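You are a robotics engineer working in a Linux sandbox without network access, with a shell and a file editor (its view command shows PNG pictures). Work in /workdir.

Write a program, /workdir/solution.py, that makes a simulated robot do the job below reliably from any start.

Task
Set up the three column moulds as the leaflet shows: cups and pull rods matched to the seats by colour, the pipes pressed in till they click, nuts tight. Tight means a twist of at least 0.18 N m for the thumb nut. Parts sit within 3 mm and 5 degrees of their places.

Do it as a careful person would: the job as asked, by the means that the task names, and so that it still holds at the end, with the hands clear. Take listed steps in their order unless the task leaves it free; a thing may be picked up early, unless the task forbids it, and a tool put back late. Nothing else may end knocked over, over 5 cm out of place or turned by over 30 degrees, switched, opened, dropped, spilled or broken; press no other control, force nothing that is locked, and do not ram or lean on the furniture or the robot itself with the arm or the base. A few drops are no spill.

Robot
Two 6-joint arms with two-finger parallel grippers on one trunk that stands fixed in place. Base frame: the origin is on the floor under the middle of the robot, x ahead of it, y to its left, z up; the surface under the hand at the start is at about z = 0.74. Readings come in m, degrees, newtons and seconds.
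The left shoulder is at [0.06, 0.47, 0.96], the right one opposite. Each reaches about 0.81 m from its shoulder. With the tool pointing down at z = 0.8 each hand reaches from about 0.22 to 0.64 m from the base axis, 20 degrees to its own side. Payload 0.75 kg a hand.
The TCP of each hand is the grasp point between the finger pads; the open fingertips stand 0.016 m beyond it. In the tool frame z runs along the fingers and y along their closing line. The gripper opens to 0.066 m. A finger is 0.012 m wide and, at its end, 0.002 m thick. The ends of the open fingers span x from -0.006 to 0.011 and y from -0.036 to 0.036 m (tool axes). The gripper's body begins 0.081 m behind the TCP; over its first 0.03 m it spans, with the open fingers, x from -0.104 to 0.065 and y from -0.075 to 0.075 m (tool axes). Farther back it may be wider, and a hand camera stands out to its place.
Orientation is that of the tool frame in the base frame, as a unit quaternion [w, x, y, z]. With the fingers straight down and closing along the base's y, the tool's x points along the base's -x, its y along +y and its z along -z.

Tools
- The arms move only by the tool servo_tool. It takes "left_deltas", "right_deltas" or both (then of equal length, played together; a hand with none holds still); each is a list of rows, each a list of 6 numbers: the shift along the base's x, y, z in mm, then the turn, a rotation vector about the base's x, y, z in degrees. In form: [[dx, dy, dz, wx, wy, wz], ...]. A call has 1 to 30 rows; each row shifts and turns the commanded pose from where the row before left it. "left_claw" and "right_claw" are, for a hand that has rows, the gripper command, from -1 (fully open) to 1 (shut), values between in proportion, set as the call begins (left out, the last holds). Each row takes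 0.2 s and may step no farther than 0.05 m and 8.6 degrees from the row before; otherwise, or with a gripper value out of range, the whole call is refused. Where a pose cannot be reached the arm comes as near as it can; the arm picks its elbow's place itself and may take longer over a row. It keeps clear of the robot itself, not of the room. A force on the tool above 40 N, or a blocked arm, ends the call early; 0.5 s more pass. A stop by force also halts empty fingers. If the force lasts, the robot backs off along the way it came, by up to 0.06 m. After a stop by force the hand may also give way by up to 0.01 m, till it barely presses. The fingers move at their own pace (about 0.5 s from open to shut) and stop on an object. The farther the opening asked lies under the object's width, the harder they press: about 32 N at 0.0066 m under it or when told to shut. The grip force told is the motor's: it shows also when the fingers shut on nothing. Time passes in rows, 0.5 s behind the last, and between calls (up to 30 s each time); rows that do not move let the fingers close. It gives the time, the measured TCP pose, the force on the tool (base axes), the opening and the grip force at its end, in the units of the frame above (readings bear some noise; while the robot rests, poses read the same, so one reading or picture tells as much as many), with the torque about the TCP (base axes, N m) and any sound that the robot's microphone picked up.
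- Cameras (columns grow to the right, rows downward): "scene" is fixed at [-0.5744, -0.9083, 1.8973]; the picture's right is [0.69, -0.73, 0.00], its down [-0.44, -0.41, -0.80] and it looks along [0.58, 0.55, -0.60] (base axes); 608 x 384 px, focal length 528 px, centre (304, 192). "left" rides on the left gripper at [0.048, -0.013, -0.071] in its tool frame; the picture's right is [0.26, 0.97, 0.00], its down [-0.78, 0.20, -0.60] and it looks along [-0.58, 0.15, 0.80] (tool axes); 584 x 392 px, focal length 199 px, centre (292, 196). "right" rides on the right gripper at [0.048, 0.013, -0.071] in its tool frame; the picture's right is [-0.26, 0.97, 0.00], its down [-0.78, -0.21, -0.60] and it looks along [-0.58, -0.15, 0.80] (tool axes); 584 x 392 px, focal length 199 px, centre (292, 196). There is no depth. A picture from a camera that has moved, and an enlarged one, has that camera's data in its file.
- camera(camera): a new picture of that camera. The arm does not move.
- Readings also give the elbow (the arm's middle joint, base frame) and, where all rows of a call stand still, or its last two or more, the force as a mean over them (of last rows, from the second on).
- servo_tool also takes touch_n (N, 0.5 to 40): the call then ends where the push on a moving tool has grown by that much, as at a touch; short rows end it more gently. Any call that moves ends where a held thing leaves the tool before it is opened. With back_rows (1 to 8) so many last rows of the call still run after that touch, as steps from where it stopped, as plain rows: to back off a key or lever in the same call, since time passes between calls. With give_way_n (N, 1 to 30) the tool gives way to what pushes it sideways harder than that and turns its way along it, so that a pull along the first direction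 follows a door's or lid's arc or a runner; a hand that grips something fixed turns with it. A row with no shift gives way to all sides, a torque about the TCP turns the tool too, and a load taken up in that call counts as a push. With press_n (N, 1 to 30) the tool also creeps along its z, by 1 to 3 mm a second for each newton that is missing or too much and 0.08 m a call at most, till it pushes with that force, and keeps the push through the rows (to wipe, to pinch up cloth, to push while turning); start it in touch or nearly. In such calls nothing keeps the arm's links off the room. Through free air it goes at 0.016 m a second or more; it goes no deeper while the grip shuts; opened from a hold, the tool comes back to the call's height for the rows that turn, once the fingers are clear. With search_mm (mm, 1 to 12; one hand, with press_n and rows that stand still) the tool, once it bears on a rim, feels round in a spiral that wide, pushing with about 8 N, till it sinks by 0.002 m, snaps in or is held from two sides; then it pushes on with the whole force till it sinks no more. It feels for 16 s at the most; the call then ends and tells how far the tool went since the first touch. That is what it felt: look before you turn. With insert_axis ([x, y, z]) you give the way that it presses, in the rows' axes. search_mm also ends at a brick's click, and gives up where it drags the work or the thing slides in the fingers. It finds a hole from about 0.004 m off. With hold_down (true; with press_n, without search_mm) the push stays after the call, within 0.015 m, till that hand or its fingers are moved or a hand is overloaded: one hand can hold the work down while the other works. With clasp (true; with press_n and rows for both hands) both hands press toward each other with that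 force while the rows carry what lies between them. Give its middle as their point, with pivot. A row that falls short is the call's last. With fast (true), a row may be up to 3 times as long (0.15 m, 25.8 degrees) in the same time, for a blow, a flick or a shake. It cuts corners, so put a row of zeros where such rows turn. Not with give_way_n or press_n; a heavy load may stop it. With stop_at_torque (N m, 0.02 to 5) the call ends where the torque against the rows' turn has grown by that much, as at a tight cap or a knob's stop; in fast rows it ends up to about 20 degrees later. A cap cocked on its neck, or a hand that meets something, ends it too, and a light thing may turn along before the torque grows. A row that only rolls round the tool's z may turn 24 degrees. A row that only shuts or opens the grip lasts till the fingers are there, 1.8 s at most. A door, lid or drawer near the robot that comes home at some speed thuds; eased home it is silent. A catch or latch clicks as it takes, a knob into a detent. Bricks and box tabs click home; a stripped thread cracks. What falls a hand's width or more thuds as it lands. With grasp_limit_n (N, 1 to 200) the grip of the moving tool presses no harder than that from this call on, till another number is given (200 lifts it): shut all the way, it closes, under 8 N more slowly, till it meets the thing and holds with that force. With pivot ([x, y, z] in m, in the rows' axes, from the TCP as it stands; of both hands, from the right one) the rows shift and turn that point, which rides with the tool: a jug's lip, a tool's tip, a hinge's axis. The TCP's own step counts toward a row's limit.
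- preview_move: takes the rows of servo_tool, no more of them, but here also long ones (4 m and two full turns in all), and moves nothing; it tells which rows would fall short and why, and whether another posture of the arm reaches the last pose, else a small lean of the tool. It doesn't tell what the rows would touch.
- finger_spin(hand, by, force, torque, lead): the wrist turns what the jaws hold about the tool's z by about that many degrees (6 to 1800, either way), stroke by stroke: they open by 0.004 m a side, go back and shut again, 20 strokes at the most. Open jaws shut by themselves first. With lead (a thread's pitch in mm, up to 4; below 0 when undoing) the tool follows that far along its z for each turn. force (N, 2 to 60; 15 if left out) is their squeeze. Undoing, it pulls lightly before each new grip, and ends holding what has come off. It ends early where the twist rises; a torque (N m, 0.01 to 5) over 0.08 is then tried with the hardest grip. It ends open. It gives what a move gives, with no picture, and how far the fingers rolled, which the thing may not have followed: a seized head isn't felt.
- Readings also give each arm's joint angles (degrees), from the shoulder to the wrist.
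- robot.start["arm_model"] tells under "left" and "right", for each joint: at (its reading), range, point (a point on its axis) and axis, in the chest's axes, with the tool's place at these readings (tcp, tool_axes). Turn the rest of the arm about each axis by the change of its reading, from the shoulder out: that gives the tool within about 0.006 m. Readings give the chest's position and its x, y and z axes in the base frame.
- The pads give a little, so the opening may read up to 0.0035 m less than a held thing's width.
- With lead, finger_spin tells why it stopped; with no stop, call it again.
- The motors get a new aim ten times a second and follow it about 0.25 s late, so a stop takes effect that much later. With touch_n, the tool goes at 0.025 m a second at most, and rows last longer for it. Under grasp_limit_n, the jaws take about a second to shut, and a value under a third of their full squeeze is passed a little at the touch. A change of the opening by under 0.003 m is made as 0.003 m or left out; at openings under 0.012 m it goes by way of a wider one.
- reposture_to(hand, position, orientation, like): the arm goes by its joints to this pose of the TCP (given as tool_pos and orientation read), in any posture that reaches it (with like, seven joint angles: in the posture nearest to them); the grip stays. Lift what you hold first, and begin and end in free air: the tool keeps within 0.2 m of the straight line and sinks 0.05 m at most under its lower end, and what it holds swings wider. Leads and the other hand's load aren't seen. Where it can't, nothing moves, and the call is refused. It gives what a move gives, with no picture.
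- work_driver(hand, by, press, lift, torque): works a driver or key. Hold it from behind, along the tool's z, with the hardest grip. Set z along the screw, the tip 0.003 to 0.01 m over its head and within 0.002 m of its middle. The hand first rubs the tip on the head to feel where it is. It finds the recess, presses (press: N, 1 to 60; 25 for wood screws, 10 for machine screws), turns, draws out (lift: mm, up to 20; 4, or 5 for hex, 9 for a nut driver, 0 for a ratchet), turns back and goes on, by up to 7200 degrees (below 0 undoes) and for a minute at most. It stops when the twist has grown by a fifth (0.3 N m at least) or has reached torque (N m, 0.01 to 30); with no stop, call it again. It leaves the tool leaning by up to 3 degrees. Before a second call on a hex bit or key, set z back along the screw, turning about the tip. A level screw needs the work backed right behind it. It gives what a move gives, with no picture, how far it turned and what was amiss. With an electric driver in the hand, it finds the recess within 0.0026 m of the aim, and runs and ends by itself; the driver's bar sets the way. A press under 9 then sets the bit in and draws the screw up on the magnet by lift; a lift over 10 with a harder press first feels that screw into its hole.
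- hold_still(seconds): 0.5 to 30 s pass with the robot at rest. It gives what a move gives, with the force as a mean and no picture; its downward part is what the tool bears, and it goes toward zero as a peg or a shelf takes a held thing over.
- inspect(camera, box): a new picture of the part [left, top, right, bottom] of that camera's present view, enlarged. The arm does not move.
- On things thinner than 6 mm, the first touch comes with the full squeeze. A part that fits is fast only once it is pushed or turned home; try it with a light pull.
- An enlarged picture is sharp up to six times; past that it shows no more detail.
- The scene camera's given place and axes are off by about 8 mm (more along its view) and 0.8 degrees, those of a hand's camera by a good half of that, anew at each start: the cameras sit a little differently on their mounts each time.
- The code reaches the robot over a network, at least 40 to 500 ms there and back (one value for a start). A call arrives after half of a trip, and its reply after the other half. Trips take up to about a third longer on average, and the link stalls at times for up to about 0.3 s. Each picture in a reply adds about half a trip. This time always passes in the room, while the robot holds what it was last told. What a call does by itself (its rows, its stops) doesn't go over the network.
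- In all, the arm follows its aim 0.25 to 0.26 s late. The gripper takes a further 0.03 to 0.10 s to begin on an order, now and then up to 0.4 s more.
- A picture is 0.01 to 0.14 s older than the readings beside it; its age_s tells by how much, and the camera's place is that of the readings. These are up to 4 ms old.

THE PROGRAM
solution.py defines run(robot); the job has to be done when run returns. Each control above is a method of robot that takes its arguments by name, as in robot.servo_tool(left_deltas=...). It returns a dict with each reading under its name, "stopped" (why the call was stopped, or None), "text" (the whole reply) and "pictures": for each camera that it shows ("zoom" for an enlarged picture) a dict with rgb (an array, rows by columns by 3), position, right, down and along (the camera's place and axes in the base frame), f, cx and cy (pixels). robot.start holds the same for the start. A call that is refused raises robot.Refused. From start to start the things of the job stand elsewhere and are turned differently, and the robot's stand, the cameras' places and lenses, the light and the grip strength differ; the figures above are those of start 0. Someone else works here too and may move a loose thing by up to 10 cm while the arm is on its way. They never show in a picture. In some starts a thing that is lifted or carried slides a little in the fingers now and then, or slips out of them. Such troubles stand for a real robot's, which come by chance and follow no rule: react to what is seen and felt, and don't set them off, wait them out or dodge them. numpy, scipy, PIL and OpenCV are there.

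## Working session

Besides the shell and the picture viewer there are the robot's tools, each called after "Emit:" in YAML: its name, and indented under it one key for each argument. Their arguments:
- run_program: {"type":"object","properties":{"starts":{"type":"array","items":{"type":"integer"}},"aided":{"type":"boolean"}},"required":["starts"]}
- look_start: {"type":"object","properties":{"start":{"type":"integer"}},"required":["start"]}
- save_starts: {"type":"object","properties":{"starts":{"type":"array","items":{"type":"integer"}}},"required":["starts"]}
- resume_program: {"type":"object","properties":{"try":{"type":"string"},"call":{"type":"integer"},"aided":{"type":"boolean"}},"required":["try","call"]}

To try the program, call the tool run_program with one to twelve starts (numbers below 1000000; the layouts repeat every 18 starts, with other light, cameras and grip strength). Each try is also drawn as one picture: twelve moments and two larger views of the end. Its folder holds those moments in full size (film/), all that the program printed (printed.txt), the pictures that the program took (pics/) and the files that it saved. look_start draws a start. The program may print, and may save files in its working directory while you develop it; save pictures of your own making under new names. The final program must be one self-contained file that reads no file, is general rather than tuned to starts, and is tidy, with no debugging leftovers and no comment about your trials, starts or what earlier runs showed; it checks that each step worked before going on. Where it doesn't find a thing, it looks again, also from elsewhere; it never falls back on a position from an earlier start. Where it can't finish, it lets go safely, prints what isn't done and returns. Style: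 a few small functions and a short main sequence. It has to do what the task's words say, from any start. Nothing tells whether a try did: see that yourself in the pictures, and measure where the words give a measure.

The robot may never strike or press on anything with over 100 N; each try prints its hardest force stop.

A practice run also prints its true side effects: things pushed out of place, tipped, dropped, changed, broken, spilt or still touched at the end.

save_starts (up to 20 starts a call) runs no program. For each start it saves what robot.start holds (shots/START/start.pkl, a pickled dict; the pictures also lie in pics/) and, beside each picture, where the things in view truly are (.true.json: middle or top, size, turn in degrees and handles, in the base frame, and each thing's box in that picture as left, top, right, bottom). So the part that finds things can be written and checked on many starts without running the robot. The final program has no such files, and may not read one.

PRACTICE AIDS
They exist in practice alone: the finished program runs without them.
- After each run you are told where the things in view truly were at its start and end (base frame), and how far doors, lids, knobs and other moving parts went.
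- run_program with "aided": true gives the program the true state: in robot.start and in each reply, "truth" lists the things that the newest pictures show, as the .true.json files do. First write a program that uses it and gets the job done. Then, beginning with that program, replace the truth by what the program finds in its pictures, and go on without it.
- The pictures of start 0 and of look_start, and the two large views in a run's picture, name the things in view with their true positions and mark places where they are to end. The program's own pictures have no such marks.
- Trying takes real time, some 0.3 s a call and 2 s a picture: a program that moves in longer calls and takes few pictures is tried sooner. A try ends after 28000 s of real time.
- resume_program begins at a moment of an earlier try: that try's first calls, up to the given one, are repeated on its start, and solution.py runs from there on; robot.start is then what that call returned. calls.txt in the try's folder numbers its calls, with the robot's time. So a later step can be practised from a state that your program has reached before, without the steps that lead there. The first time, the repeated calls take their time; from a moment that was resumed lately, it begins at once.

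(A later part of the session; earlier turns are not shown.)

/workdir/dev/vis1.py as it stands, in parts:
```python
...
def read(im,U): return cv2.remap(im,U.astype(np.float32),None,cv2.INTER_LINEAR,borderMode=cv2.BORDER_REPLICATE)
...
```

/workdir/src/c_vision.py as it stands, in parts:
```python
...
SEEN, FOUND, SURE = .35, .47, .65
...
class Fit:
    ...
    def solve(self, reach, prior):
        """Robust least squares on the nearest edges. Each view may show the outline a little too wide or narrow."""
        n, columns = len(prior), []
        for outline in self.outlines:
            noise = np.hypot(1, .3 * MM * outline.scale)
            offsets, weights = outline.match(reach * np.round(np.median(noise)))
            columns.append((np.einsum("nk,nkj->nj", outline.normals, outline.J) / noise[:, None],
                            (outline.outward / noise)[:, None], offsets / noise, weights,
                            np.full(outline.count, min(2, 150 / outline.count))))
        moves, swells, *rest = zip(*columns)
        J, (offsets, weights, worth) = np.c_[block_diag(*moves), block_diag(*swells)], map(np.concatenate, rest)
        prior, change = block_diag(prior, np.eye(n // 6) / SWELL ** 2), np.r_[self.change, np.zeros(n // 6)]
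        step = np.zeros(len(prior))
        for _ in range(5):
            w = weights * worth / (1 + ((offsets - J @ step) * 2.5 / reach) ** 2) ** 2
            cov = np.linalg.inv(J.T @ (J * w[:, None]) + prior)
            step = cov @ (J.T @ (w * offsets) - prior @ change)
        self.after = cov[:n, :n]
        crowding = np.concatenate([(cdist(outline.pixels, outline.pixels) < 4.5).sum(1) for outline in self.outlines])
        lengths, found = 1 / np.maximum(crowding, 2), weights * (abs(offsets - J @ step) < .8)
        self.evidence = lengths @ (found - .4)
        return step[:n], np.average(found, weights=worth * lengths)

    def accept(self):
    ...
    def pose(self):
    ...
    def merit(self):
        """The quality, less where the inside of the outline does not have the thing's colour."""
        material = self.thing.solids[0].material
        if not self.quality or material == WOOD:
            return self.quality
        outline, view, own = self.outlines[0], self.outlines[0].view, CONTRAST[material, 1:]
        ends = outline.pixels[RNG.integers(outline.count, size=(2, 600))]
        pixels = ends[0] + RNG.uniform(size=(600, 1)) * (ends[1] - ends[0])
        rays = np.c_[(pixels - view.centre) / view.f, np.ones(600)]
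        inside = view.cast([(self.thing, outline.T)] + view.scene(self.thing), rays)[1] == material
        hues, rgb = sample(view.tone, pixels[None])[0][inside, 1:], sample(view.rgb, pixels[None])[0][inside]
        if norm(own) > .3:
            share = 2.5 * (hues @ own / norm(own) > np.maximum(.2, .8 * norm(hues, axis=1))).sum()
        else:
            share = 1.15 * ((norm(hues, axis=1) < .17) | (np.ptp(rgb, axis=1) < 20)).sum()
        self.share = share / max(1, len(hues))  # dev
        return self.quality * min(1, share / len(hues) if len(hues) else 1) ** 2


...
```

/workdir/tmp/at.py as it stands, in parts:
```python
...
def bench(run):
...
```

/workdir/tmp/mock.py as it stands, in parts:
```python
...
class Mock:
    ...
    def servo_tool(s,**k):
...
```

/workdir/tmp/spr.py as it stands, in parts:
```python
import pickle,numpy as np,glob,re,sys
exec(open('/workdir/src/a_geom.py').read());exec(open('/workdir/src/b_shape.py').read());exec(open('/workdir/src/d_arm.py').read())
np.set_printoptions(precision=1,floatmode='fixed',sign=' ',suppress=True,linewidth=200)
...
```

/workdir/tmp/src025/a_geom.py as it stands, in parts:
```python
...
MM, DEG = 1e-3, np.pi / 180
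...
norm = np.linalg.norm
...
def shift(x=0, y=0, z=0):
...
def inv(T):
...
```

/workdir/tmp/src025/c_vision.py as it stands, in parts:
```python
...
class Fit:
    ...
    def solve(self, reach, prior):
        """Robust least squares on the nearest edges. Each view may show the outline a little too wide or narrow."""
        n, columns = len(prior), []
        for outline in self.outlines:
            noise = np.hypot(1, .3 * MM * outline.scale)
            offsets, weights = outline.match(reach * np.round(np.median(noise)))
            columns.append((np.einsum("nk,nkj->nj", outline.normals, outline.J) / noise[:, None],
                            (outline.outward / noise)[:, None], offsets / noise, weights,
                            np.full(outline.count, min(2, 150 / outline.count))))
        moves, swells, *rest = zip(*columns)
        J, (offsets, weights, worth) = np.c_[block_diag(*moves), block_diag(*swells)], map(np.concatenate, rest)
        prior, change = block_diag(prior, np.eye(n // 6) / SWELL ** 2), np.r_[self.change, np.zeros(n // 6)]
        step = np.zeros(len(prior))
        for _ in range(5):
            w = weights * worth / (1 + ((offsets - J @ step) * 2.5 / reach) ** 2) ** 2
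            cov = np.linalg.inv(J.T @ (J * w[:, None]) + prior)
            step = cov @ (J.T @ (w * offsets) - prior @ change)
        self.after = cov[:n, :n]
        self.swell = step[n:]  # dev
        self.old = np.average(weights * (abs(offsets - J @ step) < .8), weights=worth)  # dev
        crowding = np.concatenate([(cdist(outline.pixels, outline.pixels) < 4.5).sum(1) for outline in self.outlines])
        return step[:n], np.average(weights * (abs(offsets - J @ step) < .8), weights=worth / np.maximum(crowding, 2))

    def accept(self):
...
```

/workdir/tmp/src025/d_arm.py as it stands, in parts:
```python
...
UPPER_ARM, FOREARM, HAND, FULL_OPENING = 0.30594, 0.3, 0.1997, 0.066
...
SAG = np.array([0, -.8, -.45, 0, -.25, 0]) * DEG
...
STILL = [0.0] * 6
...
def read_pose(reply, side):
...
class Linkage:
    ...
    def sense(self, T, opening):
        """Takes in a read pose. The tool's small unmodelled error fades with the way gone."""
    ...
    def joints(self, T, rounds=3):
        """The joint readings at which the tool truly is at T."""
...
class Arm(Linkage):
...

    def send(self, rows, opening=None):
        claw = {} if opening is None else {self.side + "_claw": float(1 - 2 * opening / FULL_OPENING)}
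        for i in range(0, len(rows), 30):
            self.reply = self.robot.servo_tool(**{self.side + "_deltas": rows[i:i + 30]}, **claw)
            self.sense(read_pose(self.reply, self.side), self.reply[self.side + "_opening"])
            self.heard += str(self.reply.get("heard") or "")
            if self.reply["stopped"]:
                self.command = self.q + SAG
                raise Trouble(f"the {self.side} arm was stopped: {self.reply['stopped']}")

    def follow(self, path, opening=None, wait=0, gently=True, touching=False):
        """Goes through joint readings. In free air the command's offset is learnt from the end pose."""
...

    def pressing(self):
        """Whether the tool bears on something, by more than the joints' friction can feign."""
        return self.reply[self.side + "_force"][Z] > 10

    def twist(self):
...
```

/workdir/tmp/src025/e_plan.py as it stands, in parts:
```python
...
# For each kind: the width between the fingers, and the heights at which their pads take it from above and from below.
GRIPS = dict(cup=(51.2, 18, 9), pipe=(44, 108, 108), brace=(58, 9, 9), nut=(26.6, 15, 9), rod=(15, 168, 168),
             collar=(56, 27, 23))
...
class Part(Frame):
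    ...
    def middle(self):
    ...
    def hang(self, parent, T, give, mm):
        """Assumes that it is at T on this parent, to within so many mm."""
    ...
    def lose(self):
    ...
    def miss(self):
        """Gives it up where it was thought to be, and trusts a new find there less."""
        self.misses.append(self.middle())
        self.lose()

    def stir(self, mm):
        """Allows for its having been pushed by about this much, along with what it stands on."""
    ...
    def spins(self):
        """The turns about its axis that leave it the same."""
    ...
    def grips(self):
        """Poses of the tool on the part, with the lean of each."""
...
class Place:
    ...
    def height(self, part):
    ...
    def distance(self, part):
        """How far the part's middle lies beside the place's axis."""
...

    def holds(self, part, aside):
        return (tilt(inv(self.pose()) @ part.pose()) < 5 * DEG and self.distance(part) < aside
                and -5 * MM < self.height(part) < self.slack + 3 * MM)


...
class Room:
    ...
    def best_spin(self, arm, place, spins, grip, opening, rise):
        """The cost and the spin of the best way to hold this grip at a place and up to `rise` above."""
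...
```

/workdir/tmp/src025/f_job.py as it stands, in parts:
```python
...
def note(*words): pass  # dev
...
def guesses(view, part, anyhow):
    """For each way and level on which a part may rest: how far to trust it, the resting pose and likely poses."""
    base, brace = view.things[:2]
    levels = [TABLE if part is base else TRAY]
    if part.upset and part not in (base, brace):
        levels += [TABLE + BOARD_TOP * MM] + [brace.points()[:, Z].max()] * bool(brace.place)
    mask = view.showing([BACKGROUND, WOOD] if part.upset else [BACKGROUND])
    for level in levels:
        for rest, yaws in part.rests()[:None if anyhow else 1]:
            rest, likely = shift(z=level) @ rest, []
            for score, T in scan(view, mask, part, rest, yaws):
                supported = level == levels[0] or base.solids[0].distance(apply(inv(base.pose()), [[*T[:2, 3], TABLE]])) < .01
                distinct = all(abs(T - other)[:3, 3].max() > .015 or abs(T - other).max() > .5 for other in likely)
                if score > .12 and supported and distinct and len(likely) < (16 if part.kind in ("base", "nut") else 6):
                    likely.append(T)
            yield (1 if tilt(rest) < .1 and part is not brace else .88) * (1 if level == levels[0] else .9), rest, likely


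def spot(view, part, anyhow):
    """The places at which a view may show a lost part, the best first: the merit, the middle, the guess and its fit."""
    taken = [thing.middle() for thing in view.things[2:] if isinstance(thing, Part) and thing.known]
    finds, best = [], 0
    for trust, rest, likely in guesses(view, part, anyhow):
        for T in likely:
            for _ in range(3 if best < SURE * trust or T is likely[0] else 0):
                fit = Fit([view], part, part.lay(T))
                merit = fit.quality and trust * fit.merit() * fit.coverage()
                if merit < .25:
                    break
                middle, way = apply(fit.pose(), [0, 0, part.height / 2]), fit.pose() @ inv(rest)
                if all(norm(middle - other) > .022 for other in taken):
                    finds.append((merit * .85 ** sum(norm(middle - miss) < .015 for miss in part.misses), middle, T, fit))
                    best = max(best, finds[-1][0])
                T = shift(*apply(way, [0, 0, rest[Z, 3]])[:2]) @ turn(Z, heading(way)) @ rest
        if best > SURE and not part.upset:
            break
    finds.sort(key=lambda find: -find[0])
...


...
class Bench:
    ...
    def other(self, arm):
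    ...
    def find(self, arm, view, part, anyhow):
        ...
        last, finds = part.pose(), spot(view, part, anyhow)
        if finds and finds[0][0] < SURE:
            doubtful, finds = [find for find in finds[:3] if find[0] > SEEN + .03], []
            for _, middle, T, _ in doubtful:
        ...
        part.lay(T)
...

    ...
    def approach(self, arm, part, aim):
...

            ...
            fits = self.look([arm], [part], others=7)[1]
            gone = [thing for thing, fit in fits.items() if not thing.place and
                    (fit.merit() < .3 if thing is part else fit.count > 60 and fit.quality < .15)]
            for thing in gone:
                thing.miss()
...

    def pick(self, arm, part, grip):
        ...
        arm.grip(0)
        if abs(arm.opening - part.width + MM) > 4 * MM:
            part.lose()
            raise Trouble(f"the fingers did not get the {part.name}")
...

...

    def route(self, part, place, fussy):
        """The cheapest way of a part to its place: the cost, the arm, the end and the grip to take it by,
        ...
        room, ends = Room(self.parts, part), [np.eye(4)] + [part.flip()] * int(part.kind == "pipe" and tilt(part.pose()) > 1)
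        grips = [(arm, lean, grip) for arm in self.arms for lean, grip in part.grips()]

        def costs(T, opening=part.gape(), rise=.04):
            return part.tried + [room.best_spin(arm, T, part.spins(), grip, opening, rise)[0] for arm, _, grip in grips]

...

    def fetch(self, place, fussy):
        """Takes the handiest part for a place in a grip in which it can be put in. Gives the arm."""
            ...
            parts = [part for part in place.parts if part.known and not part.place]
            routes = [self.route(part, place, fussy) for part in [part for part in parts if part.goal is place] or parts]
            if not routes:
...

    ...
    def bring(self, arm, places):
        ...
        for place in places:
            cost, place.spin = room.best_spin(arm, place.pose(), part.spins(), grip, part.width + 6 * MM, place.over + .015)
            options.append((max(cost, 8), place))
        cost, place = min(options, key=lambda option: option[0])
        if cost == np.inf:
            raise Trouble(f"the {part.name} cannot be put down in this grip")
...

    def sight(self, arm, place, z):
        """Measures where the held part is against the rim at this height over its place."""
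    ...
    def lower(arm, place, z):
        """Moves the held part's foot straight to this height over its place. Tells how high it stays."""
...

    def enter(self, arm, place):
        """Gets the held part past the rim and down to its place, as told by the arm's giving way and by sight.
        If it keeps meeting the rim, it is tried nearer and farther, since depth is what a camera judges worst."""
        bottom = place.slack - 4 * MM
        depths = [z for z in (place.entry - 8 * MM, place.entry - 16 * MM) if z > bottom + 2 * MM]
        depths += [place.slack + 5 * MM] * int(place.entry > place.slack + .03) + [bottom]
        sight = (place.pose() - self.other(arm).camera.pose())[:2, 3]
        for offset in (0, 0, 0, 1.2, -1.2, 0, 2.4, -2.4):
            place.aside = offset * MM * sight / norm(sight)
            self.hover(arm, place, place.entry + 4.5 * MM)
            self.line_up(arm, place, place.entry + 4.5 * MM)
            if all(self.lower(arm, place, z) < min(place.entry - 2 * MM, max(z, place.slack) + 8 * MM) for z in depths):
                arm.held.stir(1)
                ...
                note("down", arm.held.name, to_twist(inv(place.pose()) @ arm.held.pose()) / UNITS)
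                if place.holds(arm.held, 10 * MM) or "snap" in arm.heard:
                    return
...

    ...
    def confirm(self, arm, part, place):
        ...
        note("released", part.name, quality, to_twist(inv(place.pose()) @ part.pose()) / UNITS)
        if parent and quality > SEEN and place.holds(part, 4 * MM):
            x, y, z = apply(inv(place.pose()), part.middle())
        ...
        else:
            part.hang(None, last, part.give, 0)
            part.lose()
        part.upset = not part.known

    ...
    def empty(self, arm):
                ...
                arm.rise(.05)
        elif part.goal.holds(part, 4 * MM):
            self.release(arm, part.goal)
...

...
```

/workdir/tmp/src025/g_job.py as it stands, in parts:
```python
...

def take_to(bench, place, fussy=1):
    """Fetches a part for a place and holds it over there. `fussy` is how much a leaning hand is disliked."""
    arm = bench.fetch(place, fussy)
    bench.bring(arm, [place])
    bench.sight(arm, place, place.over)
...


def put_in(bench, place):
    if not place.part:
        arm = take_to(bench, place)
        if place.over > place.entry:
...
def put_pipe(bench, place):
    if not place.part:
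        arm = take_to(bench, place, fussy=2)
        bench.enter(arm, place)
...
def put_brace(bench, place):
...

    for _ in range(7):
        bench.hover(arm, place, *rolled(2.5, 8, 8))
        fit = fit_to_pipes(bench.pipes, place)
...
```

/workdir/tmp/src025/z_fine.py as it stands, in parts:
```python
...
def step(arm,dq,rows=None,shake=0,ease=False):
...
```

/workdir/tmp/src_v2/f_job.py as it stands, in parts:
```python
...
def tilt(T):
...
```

```bash
cd /workdir; for s in 39 47 49 51 53; do echo "-- $s"; W=150 ./lg 025_start$s | awk '/== put_brace/,/== put_nut/' | awk '/^fetch|^!!/{print} /^tops/{t=$0} /^lined up/{l=$0; getline; e=$0} /^rolling \(2.5/{a=$NF} /^rolling \(-1/{b=$NF} /^rolling \(0, -9/{c=$NF} /^rolling \(0, -12/{sub(/.*err/,"err",e); sub(/lined up brace/,"",l); sub(/\] \[.*/,"]",l); print "  ",t,l,e,a,b,c,$NF}' | head -16; done
```

```text
-- 39
fetch brace 1.66 ('right', 12) 
!! Trouble: the right arm was stopped: stopped in row 4 (right hand): the held thing left the tool; the commanded pose is now the measured one
fetch brace 1.71 ('right', 12) 
   tops [-0.2 -0. 0.5 0.4 0.3 0.6]  [0.9 -2.6 -0.2 -0.3 -0.3 0.3] err [0.2 1.4 0.9] 2.58 -3.27 -4.29 -6.19
!! Trouble: the brace does not go in
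fetch brace 1.92 ('right', 0) 
   tops [-0.6 0.9 -0.5 0.6 0.2 0.2]  [-0.1 -0.2 1.4 -0.6 -0.1 -0.1] err [-1. 0.6 0. ] -0.84 -3.34 -0.96 -0.84
   tops [-0.6 1. -0.7 0.3 0.4 0.4]  [0.4 0. 0.8 0.2 -1. -0.3] err [-1.3 0.1 0.6] 3.0 0.01 -0.67 -0.81
   tops [-0.8 1. -1.1 0.5 0.6 0.7]  [0.8 0.4 2.1 0.6 -0.3 0.2] err [-0.7 0.5 0.2] 2.11 -3.01 -0.49 -0.72
   tops [-0.9 1. -1.1 0.6 0.7 0.7]  [0.9 0.5 0.7 0.4 -0.7 0.1] err [-1.1 -0.5 0.6] 1.28 -3.18 -0.37 -0.3
   tops [-0.9 1.1 -0.9 0.8 0.9 1. ]  [-0.4 0.1 -0.3 0.3 -0.9 -0.1] err [-0.9 0.4 -0.3] 2.26 -2.61 0.03 -0.16
   tops [-0.9 1.3 -1.3 0.4 0.8 1. ]  [-0.1 0.3 1.6 -0.1 -0.8 0. ] err [-0.8 -0.5 -0.3] -0.82 -2.61 -0.7 -0.61
   tops [-0.8 1.4 -1.1 0.6 0.3 0.9]  [-0. -0.3 0.7 0.4 -0.7 0.1] err [-1.3 -0.5 -0.3] 1.36 -2.79 -0.41 -0.49
!! Trouble: the brace does not go over the pipes
fetch brace 2.36 ('right', 0) 
   tops [-0.8 1.2 -0.8 0.5 0.3 -0.3]  [0.2 0.4 3.1 -0.6 0.3 -0.6] err [-1.3 -0.1 0.2] -0.39 -2.79 -1.25 -3.67
-- 47
fetch brace 1.61 ('right', 0) 
   tops [-0.4 -0.7 -0. -0.6 -0.6 -0.6]  [-0.1 0.1 2.6 -0. -0.3 -179.6] err [-0. -0.5 -0.2] -1.92 -3.08 -0.27 -1.7
   tops [-0.5 -0.8 -0.3 -0.5 -1. -0.4]  [-0.4 -0.1 0.2 1. 0.7 -179.9] err [-2.2 -0.1 0.2] -0.2 -3.48 -0.67 -0.82
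   tops [-0.4 -0.7 -0.2 -0.4 -0.9 -0.1]  [-0.1 0.1 1.4 -0.2 -1.3 180. ] err [-1.4 -0.8 -0.1] 0.45 -3.36 -0.56 -0.52
   tops [-0.5 -0.5 -0.4 -0.3 -0.5 -0.4]  [0. -0.4 -0.2 -0.5 -0.4 179.9] err [-1.1 -0.5 0.6] 1.53 -3.25 -0.71 -1.59
   tops [-0.7 -0.7 -0.3 -0.2 -0.9 -0.2]  [0.3 -0.4 1.3 0.1 1. -179.9] err [-1.9 -0.4 0.1] 0.75 -3.05 -0.42 -0.6
   tops [-0.6 -0.8 -0.4 -0.2 -1. -0.4]  [0.2 -0.3 -0.8 2.1 -0.1 -179.7] err [-1.2 -0.7 0.2] -1.17 -2.44 -0.38 -0.25
   tops [-0.7 -0.8 -0.3 -0. -1.1 0. ]  [-0.1 0.4 1.6 -1.3 -0. 179.6] err [-1.8 -0.8 0.7] 1.54 -3.39 -0.4 -0.62
!! Trouble: the brace does not go over the pipes
fetch brace 1.92 ('right', 0) 
   tops [-0.2 -0.1 -0.6 0.1 -0.7 0.8]  [-0.4 0.1 0.4 -0.2 -0.1 180. ] err [-0.2 -1.7 0.9] 2.07 -1.89 -9.85 -10.39
-- 49
fetch brace 1.51 ('right', 0) 
   tops [-0.5 -0.2 -0.8 -0.3 -0.5 -0.3]  [-0.7 0.6 1.4 0.1 0.2 -0.4] err [-0.9 -0.4 -0.1] -0.24 -1.67 0.02 -0.96
   tops [-0.5 -0.1 -1.1 -0.3 -0.7 0. ]  [0.2 0.2 1.7 0.6 -0.3 -0.1] err [-0.6 -0.6 0.6] -1.94 -3.64 -0.61 -0.85
   tops [-0.6 0.1 -1.4 -0.2 -0.5 -0.4]  [0.3 1.1 0.6 0.8 -0.4 -0. ] err [-0.5 -0.7 -0.4] -0.01 -3.37 -0.37 -1.6
   tops [-0.3 -0.3 -1.5 0. -0.8 0.2]  [0.5 -0.6 1. 0.4 -0.1 -0.1] err [-1. -0.4 -0.6] -0.33 -3.33 -1.99 -10.53
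-- 51
fetch brace 1.75 ('right', 12) 
   tops [-0.4 -0.6 -0.1 0.3 0.6 0.7]  [0.2 0.5 0.4 0.1 0.2 -0.3] err [0.6 0.3 0.9] 0.98 -3.06 -7.44 -11.01
!! Trouble: the brace does not go in
fetch brace 1.83 ('right', 12) 
   tops [-0.6 0.7 -0.1 1.1 0. 1.2]  [0.4 0.4 1.9 0.2 -0.2 0.1] err [1. 1.1 0.4] 1.71 -5.33 -10.93 -11.68
!! Trouble: the brace does not go in
fetch brace 1.95 ('right', 0) 
   tops [-0.4 1. -0.6 1. -0.1 1.1]  [-0.1 0.7 1.9 0.4 0.2 -0.2] err [-0.2 1.6 0.4] 2.06 1.62 0.68 0.72
   tops [-0.4 1. -0.8 0.9 -0.1 1.1]  [0.9 0.1 3.2 -0.1 -0.2 -0.4] err [-0.4 1.4 0.2] 1.25 1.88 0.5 0.76
   tops [-0.3 0.6 -0.5 1. -0.1 1.1]  [0.1 -0.2 0.3 0.3 -0.1 -0. ] err [-0.4 1.8 0.1] 1.27 -3.47 -8.63 -10.68
-- 53
fetch brace 2.75 ('right', 0) 
   tops [0.1 -0.7 -0.8 0.9 -0.1 0.9]  [0.2 0.1 -1. -0.1 -0.2 179.8] err [-1.4 0.9 0.3] 1.98 -2.73 0.14 -0.96
   tops [-0.3 -0.7 -1.4 0.6 0.3 1.2]  [-0.4 0. 0.5 -0.5 -0. 179.4] err [-1.1 0.1 -0.2] 1.67 -2.27 -1.84 -7.86
```

```bash
cd /workdir; for k in cup pipe brace nut rod collar; do echo -n "$k: "; grep -h "^released" runs/02[345]_start*/log.txt | grep " $k " | sed -E "s/.* $k ([0-9.]+) .*/\1/" | sort -n | head -14 | tr '\n' ' '; grep -h "^released" runs/02[345]_start*/log.txt | grep -c " $k "; done; grep -h "^released" runs/025_start*/log.txt | grep " cup " | sed -E "s/.* cup ([0-9.]+) .*/\1/" | sort -n | head -14 | tr '\n' ' '
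```

```text
cup: 0.17 0.17 0.23 0.28 0.36 0.59 0.63 0.65 0.65 0.65 0.65 0.66 0.66 0.67 77
pipe: 0.55 0.59 0.59 0.6 0.6 0.61 0.61 0.61 0.61 0.61 0.62 0.62 0.62 0.63 123
brace: 0.12 0.21 0.59 0.62 0.63 0.64 0.64 0.66 0.66 0.67 0.67 0.67 0.68 0.68 38
nut: 0.04 0.08 0.16 0.55 0.56 0.59 0.59 0.6 0.61 0.61 0.62 0.62 0.63 0.63 60
rod: 0.06 0.28 0.43 0.44 0.45 0.46 0.46 0.47 0.49 0.49 0.49 0.5 0.5 0.51 70
collar: 0.12 0.13 0.53 0.53 0.55 0.58 0.58 0.58 0.58 0.58 0.58 0.6 0.6 0.61 70
0.17 0.23 0.28 0.36 0.65 0.65 0.67 0.68 0.68 0.68 0.68 0.69 0.69 0.69 
```

```bash
cd /workdir; python3 - <<'EOF'
def sub(path, *pairs):
    s=open(path).read()
    for a,b in pairs:
        assert s.count(a)==1,(path,a,s.count(a))
        s=s.replace(a,b)
    open(path,'w').write(s)
sub('src/c_vision.py',
('''        lengths, found = 1 / np.maximum(crowding, 2), weights * (abs(offsets - J @ step) < .8)
        self.evidence = lengths @ (found - .4)
        return step[:n], np.average(found, weights=worth * lengths)
''','''        return step[:n], np.average(weights * (abs(offsets - J @ step) < .8), weights=worth / np.maximum(crowding, 2))
'''),
('''        self.share = share / max(1, len(hues))  # dev
''',''))
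sub('src/d_arm.py',
('''    def send(self, rows, opening=None):
        claw = {} if opening is None else {self.side + "_claw": float(1 - 2 * opening / FULL_OPENING)}
        for i in range(0, len(rows), 30):
            self.reply = self.robot.servo_tool(**{self.side + "_deltas": rows[i:i + 30]}, **claw)
            self.sense(read_pose(self.reply, self.side), self.reply[self.side + "_opening"])
            self.heard += str(self.reply.get("heard") or "")
''','''    def servo(self, rows, **options):
        self.reply = self.robot.servo_tool(**{self.side + "_deltas": rows}, **options)
        self.sense(read_pose(self.reply, self.side), self.reply[self.side + "_opening"])
        self.heard += str(self.reply.get("heard") or "")

    def send(self, rows, opening=None):
        claw = {} if opening is None else {self.side + "_claw": float(1 - 2 * opening / FULL_OPENING)}
        for i in range(0, len(rows), 30):
            self.servo(rows[i:i + 30], **claw)
'''),
('''    def pressing(self):
        """Whether the tool bears on something, by more than the joints' friction can feign."""
        return self.reply[self.side + "_force"][Z] > 10
''','''    def seek(self):
        """Presses down and feels round in a spiral till what it holds sinks."""
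        self.servo([STILL] * 2, press_n=8, search_mm=4, insert_axis=[0, 0, -1])
        self.command = self.q + SAG

    def pressing(self, newtons=10):
        """Whether the tool bears on something, by more than the joints' friction can feign."""
        return self.reply[self.side + "_force"][Z] > newtons
'''))
sub('src/e_plan.py',
('nut=(26.6, 15, 9)','nut=(26.6, 16, 9)'),
('''        """Gives it up where it was thought to be, and trusts a new find there less."""
        self.misses.append(self.middle())
        self.lose()
''','''        """Gives it up where it was thought to be."""
        self.misses.append((self.middle(), tilt(self.pose())))
        self.lose()

    def trust(self, middle, slant):
        """How far to believe a find: less where it was missed before in such a pose."""
        return .85 ** sum(norm(middle - where) < .015 and abs(slant - how) < .4 for where, how in self.misses)
'''),
('''    def holds(self, part, aside):
        return (tilt(inv(self.pose()) @ part.pose()) < 5 * DEG and self.distance(part) < aside
                and -5 * MM < self.height(part) < self.slack + 3 * MM)
''','''    def holds(self, part, aside=10 * MM):
        upright = tilt(inv(self.pose()) @ part.pose()) < (10 if part.kind == "rod" else 5) * DEG
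        return upright and self.distance(part) < aside and -5 * MM < self.height(part) < self.slack + 3 * MM

    def tries(self, count):
        """Counts tries. The later ones are aimed a little to one side or another, since sight has its errors."""
        for k in range(count):
            self.aside = 1.4 * MM * (k > 0) * np.array([np.cos(2.4 * k), np.sin(2.4 * k)]) * min(1, k / 2)
            yield k
'''))
sub('src/f_job.py',
('''            yield (1 if tilt(rest) < .1 and part is not brace else .88) * (1 if level == levels[0] else .9), rest, likely
''','''            # A cup that stands upright also shows every edge of one that is upside down.
            trust = .62 if part.kind == "cup" and tilt(rest) > 3 else .88 if tilt(rest) > .1 or part is brace else 1
            yield trust * (1 if level == levels[0] else .9), rest, likely
'''),
('''finds.append((merit * .85 ** sum(norm(middle - miss) < .015 for miss in part.misses), middle, T, fit))''','''finds.append((merit * part.trust(middle, tilt(rest)), middle, T, fit))'''),
('''        if finds and finds[0][0] < SURE:
''','''        if finds and (finds[0][0] < SURE or tilt(finds[0][2]) > .1):
'''),
('''            gone = [thing for thing, fit in fits.items() if not thing.place and
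                    (fit.merit() < .3 if thing is part else fit.count > 60 and fit.quality < .15)]
''','''            enough = .3 if again or tilt(part.pose()) < 30 * DEG else .42
            gone = [thing for thing, fit in fits.items() if not thing.place and
                    (fit.merit() < enough if thing is part else fit.count > 60 and fit.quality < .15)]
'''),
('''        if abs(arm.opening - part.width + MM) > 4 * MM:
''','''        if not -5 * MM < arm.opening - part.width < 1.2 * MM:
'''),
('''            cost, place.spin = room.best_spin(arm, place.pose(), part.spins(), grip, part.width + 6 * MM, place.over + .015)
            options.append((max(cost, 8), place))
        cost, place = min(options, key=lambda option: option[0])
''','''            cost, place.spin = room.best_spin(arm, shift(z=5 * MM) @ place.pose(), part.spins(), grip,
                                              part.width + 6 * MM, place.over + .01)
            options.append((max(cost, 8), place))
        cost, place = min(options, key=lambda option: option[0], default=(np.inf, None))
'''),
('''    def enter(self, arm, place):
        """Gets the held part past the rim and down to its place, as told by the arm's giving way and by sight.
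        If it keeps meeting the rim, it is tried nearer and farther, since depth is what a camera judges worst."""
''','''    def sink(self, arm, place, z):
        """Lowers the held part toward this height, and tells whether it got there.
        Where it stops short, the brace and the nuts, which fit closely, feel for their studs."""
        part, limit = arm.held, min(place.entry - 2 * MM, max(z, place.slack) + 8 * MM)
        if self.lower(arm, place, z) > limit and not arm.pressing(4.5):
            self.lower(arm, place, z - 5 * MM)
        if part is self.brace and place.height(part) > limit:
            arm.seek()
            note("sought", (part.pose() - place.pose())[:3, 3] / MM, arm.reply["stopped"])
        for radius in np.array([2, 3, 4, 5.5]) * MM if part in self.nuts else ():
            if place.height(part) > limit:
                T = pose(place.pose()[:3, 3] + [0, 0, place.entry - 8 * MM] - part.pose()[:3, 3]) @ arm.tool.pose()
                circle = [shift(radius * np.cos(a), radius * np.sin(a)) @ T for a in np.linspace(0, 2 * np.pi, 13)]
                arm.follow([arm.joints(T) for T in circle], gently=False, touching=True)
                self.base.stir(2)
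                note("rubbed", radius / MM, (part.pose() - place.pose())[:3, 3] / MM)
        return place.height(part) < limit

    def enter(self, arm, place):
        """Gets the held part past the rim and down to its place, as told by the arm's giving way and by sight."""
'''),
('''        sight = (place.pose() - self.other(arm).camera.pose())[:2, 3]
        for offset in (0, 0, 0, 1.2, -1.2, 0, 2.4, -2.4):
            place.aside = offset * MM * sight / norm(sight)
''','''        for _ in place.tries(8):
'''),
('''all(self.lower(arm, place, z) < min(place.entry - 2 * MM, max(z, place.slack) + 8 * MM) for z in depths)''','''all(self.sink(arm, place, z) for z in depths)'''),
('place.holds(arm.held, 10 * MM) or','place.holds(arm.held) or'),
('''        if parent and quality > SEEN and place.holds(part, 4 * MM):''','''        if parent and quality > (FOUND if part.kind == "cup" else SEEN) and place.holds(part, 4 * MM):'''),
('''            part.hang(None, last, part.give, 0)
            part.lose()
''','''            part.hang(None, last, part.give, 0)
            part.miss()
'''),
('part.goal.holds(part, 4 * MM):','part.goal.holds(part):'),
)
sub('src/g_job.py',
('''def take_to(bench, place, fussy=1):
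    """Fetches a part for a place and holds it over there. `fussy` is how much a leaning hand is disliked."""
    arm = bench.fetch(place, fussy)
''','''def take_to(bench, place):
    """Fetches a part for a place and holds it over there. Gives the arm."""
    arm = bench.fetch(place)
'''),
('take_to(bench, place, fussy=2)','take_to(bench, place)'),
('''    for _ in range(7):
        bench.hover''','''    for _ in place.tries(8):
        bench.hover'''))
sub('src/f_job.py',
('def route(self, part, place, fussy):','def route(self, part, place):'),
('''        grips = [(arm, lean, grip) for arm in self.arms for lean, grip in part.grips()]
''','''        grips = [(arm, lean, grip) for arm in self.arms for lean, grip in part.grips()]
        fussy = 2 if part.kind in ("pipe", "nut") else 1
'''),
('def fetch(self, place, fussy):','def fetch(self, place):'),
('self.route(part, place, fussy)','self.route(part, place)'))
EOF
mv src/z_*.py tmp/; tmp/mk
```

```text
The three moulds are set up.
0  cu:r24(2) cu:r12(0) cu:r12(0) pi:l0R(5) GAP1(3,33) pi:r12(0) pi:l36(4) pi:l48(7) GAP4(4,25) br:r0(4) nu:r0R(6) nu:l12(1) [l12/90(-1)] nu:r0(1) [r0/90(-3)] ro:r48(4) ro:r36(2) ro:r24(1) co:l0R(6) co:r12(1) co:l48(6) co:l24(2) t1327 cpu58
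The three moulds are set up.
1  cu:r24(1) cu:r12(0) cu:r12(0) pi:l24R(5) pi:r0(0) pi:l12R(5) pi:r12(0) pi:l36(4) br:r12(2) nu:l36(7) [l24/45(2)] nu:r0(1) [r0/90(-3)] ro:r36(3) ro:r36(2) ro:r24(1) co:r36(3) co:l12R(8) co:r24(3) co:l48(5) t1419 cpu44
The three moulds are set up.
2  cu:r24(1) cu:r12(0) cu:r12(0) pi:l12R(5) pi:r12(0) pi:l12R(5) pi:r12(0) pi:l36(4) br:r12(2) nu:r36(8) [l24/45(2)] nu:r0(1) [r0/90(-3)] ro:r36(3) ro:r24(2) ro:r24(1) co:r36(3) co:l12R(8) co:r24(3) co:l48(5) t1419 cpu44
The three moulds are set up.
3  cu:r24(1) cu:r12(0) cu:r12(0) pi:l12R(5) pi:r12(0) pi:l12R(6) pi:r12(1) pi:l36(6) br:r12(2) nu:r48(8) [l24/45(3)] nu:r0(1) [r0/90(-3)] ro:r36(4) ro:r36(2) ro:r24(1) co:r36(3) co:r48(8) co:l48(6) t1385 cpu36
The three moulds are set up.
4  cu:r36(3) cu:r24(1) cu:r12(1) pi:l12R(5) pi:r12(0) pi:l48(7) pi:l36(4) br:r24(3) nu:l24(3) [l24/45(2)] nu:r0(1) [r0/90(-3)] ro:r48(6) ro:r36(3) ro:r24(1) co:l0R(6) co:r24(1) co:l60(8) co:l36(4) t1371 cpu39
The three moulds are set up.
5  cu:l12(1) cu:l24(1) cu:r36(5) pi:l36(4) pi:l24(2) pi:l12(1) br:r60(14) nu:l24(3) [l0/90(-2)] nu:r12(2) [r12/45(0)] ro:r24R(7) ro:l36(2) ro:r60(8) ro:r48(4) co:l48(5) co:l36(5) co:l24(2) t1374 cpu25
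The three moulds are set up.
6  cu:r24(2) cu:r24(1) cu:r12(1) pi:l12R(6) pi:r12(1) pi:l12R(7) pi:r24(2) pi:l48(7) br:r12(18) GAP-0(40,-0) GAP-0(-0,24) nu:r0R(10) nu:l36(5) [l36/45(6)] nu:r12(1) [r0/90(-2)] ro:r48(5) ro:r36(3) ro:r36(2) co:l12R(7) co:r24(1) co:r48(8) co:l48(6) t1436 cpu32
The three moulds are set up.
7  cu:r24(1) cu:r12(0) cu:r12(0) pi:l24R(5) pi:r0(0) pi:l12R(5) pi:r12(0) pi:l48(7) GAP0(1,25) br:r0(2) nu:l24(4) [l24/45(3)] nu:r0(1) [r0/90(-3)] ro:r36(4) ro:r36(2) ro:r24(1) co:r36(3) co:l12R(8) co:r24(3) co:l48(5) t1411 cpu37
The three moulds are set up.
8  cu:l24(1) cu:r24(1) cu:r36(4) pi:l0R(5) pi:r12(0) pi:l36(4) pi:l24(2) br:r24(4) nu:l12(1) [l12/90(-1)] nu:r0(2) [r0/90(-3)] ro:r12R(7) ro:l36(2) ro:r48(4) ro:r36(2) co:l0R(6) co:r24(1) co:l48(6) co:l24(2) t1339 cpu38
The three moulds are set up.
9  cu:r24(1) cu:r12(0) cu:r12(0) pi:l12R(5) pi:r12(0) pi:l12R(6) pi:r12(1) pi:l36(5) br:r12(2) nu:r0R(9) nu:l24(4) [l24/45(4)] nu:r0(1) [r0/90(-3)] ro:r48(5) ro:r36(2) ro:r24(1) co:r36(3) co:l12R(9) co:r24(4) co:l48(5) t1438 cpu58
The three moulds are set up.
10  cu:r12(0) cu:r0(0) cu:r12(0) pi:l24R(5) pi:r0(0) pi:l12R(5) pi:r12(0) pi:l48(11) GAP1(1,23) br:r0(1) nu:l36(7) [l24/45(2)] nu:r0(1) [r0/90(-3)] ro:r36(2) ro:r24(1) ro:r24(1) co:r36(4) co:l12R(7) co:r12(2) co:l48(5) t1415 cpu39
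The three moulds are set up.
11  cu:r24(1) cu:r12(0) cu:r12(0) pi:l24R(5) pi:r0(0) pi:l12R(5) pi:r12(0) pi:l48(7) br:r0(2) nu:l48(10) [l36/45(5)] nu:r0(1) [r0/90(-3)] ro:r48(5) ro:r36(2) ro:r24(1) co:r24(2) co:r48(7) co:l48(5) t1380 cpu40
The three moulds are set up.
12  cu:r24(1) cu:r12(0) cu:r12(0) pi:l24R(5) GAP1(4,33) pi:r0(0) pi:l12R(5) pi:r12(0) pi:l48(10) br:r0(2) nu:r-12R(8) nu:l24(3) [l24/45(2)] nu:r0(1) [r0/90(-3)] ro:r36(4) ro:r36(2) ro:r24(1) co:r36(3) co:l12R(8) co:r24(3) co:l48(6) t1443 cpu42
The three moulds are set up.
13  cu:r24(1) cu:r12(0) cu:r12(0) pi:l12R(5) pi:r0(0) pi:l36(4) pi:l12(1) br:r0(2) nu:l24(5) [l0/90(-3)] nu:r0(1) [r0/90(-3)] ro:r48(4) ro:r36(2) ro:r24(1) co:r36(6) co:l48(6) co:l24(2) t1262 cpu37
The three moulds are set up.
14  cu:r24(1) cu:r12(0) cu:r12(0) pi:l12R(5) pi:r12(0) pi:l12R(6) pi:r12(1) pi:l36(7) br:r12(2) nu:r0R(10) nu:l24(5) [l36/45(6)] nu:r0(1) [r0/90(-3)] ro:r48(5) ro:r36(2) ro:r24(1) co:r36(3) co:l12R(9) co:r24(4) co:l48(6) t1440 cpu38
The three moulds are set up.
15  cu:r24(1) cu:r12(0) cu:r12(0) pi:l24R(5) pi:r0(0) pi:l12R(5) pi:r12(0) pi:l36(4) br:r12(2) nu:r-12R(8) nu:l24(3) [l24/45(2)] nu:r0(1) [r0/90(-3)] ro:r36(4) ro:r36(2) ro:r24(1) co:r36(5) co:l12R(8) co:r24(3) co:l36(5) t1441 cpu35
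The three moulds are set up.
16  cu:l12(0) cu:l12(0) cu:l24(3) pi:l36(4) pi:l24(2) pi:l12(0) br:r60(13) nu:l12(1) [l0/90(-3)] nu:r12(2) [r12/45(0)] ro:r24R(6) ro:l24(1) ro:r12R(7) ro:l36(2) ro:r48(5) co:l48(5) co:l24(5) co:l12(1) t1366 cpu24
The three moulds are set up.
17  cu:r24(1) cu:r12(0) cu:r12(0) pi:l24R(5) pi:r0(0) pi:l12R(6) pi:r12(1) pi:l48(7) br:r0(3) nu:l36(7) [l36/45(6)] nu:r0(1) [r0/90(-3)] ro:r48(4) ro:r36(2) ro:r24(1) co:r36(3) co:r48(8) co:l48(6) t1380 cpu41
```

```bash
cd /workdir; pkill -f snap.py; sed -i "s/^DROPS = .*/DROPS = {55: ['rod'], 62: ['pipe', 'nut'], 69: ['cup', 'rod']}.get(START, [])/" src/y_scen.py; ./build y_dev.py y_scen.py; rm -rf tmp/src027; cp -r src tmp/src027; head -c 1500 runs/026_start39/calls.txt; df -h /workdir | tail -1
```

```text
1 0.1 s camera
2 0.4 s camera
3 3.1 s servo_tool
4 5.0 s servo_tool
5 5.1 s inspect
6 14.2 s inspect
7 16.4 s inspect
8 18.7 s inspect
9 19.9 s inspect
10 24.0 s servo_tool
11 24.1 s inspect
12 27.9 s servo_tool
13 28.0 s camera
14 30.8 s servo_tool
15 30.9 s inspect
16 33.7 s inspect
17 37.3 s servo_tool
18 37.4 s camera
19 42.3 s servo_tool
20 42.4 s camera
21 45.2 s servo_tool
22 45.3 s camera
23 48.1 s servo_tool
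24 49.5 s servo_tool
25 51.1 s servo_tool
26 54.7 s servo_tool
27 54.8 s camera
28 54.9 s inspect
29 58.4 s servo_tool
30 58.5 s camera
31 58.6 s inspect
32 61.2 s servo_tool
33 63.2 s servo_tool
34 64.4 s servo_tool
35 65.8 s servo_tool
36 67.8 s servo_tool
37 69.6 s servo_tool
38 71.4 s servo_tool
39 74.1 s servo_tool
40 76.5 s servo_tool
41 79.1 s servo_tool
42 79.2 s camera
43 79.3 s inspect
44 82.1 s servo_tool
45 83.9 s servo_tool
46 85.5 s servo_tool
47 87.2 s servo_tool
48 88.8 s servo_tool
49 90.4 s servo_tool
50 92.2 s servo_tool
51 94.8 s servo_tool
52 102.8 s servo_tool
53 106.0 s servo_tool
54 108.6 s servo_tool
55 108.7 s camera
56 108.8 s inspect
57 112.0 s servo_tool
58 114.0 s servo_tool
59 116.0 s servo_tool
60 117.8 s servo_tool
61 119.9 s servo_tool
62 121.7 s servo_tool
63 123.6 s servo_tool
64 126.2 s servo_tool
65 128.6 s servo_tool
66 131.2 s servo_tool
67 131.3 s camera
68 131.5 s inspect
69 134.7 s servo_tool
70 136.7 s servo_tool
71 138.7 s servo_tool
72 140.7 s servo_tool
73 142.5 s servo_tool
74 144.3 s servo_tool
75 146.3 s servo_too/dev/vda        252G  6.3G   75G   8% /
```

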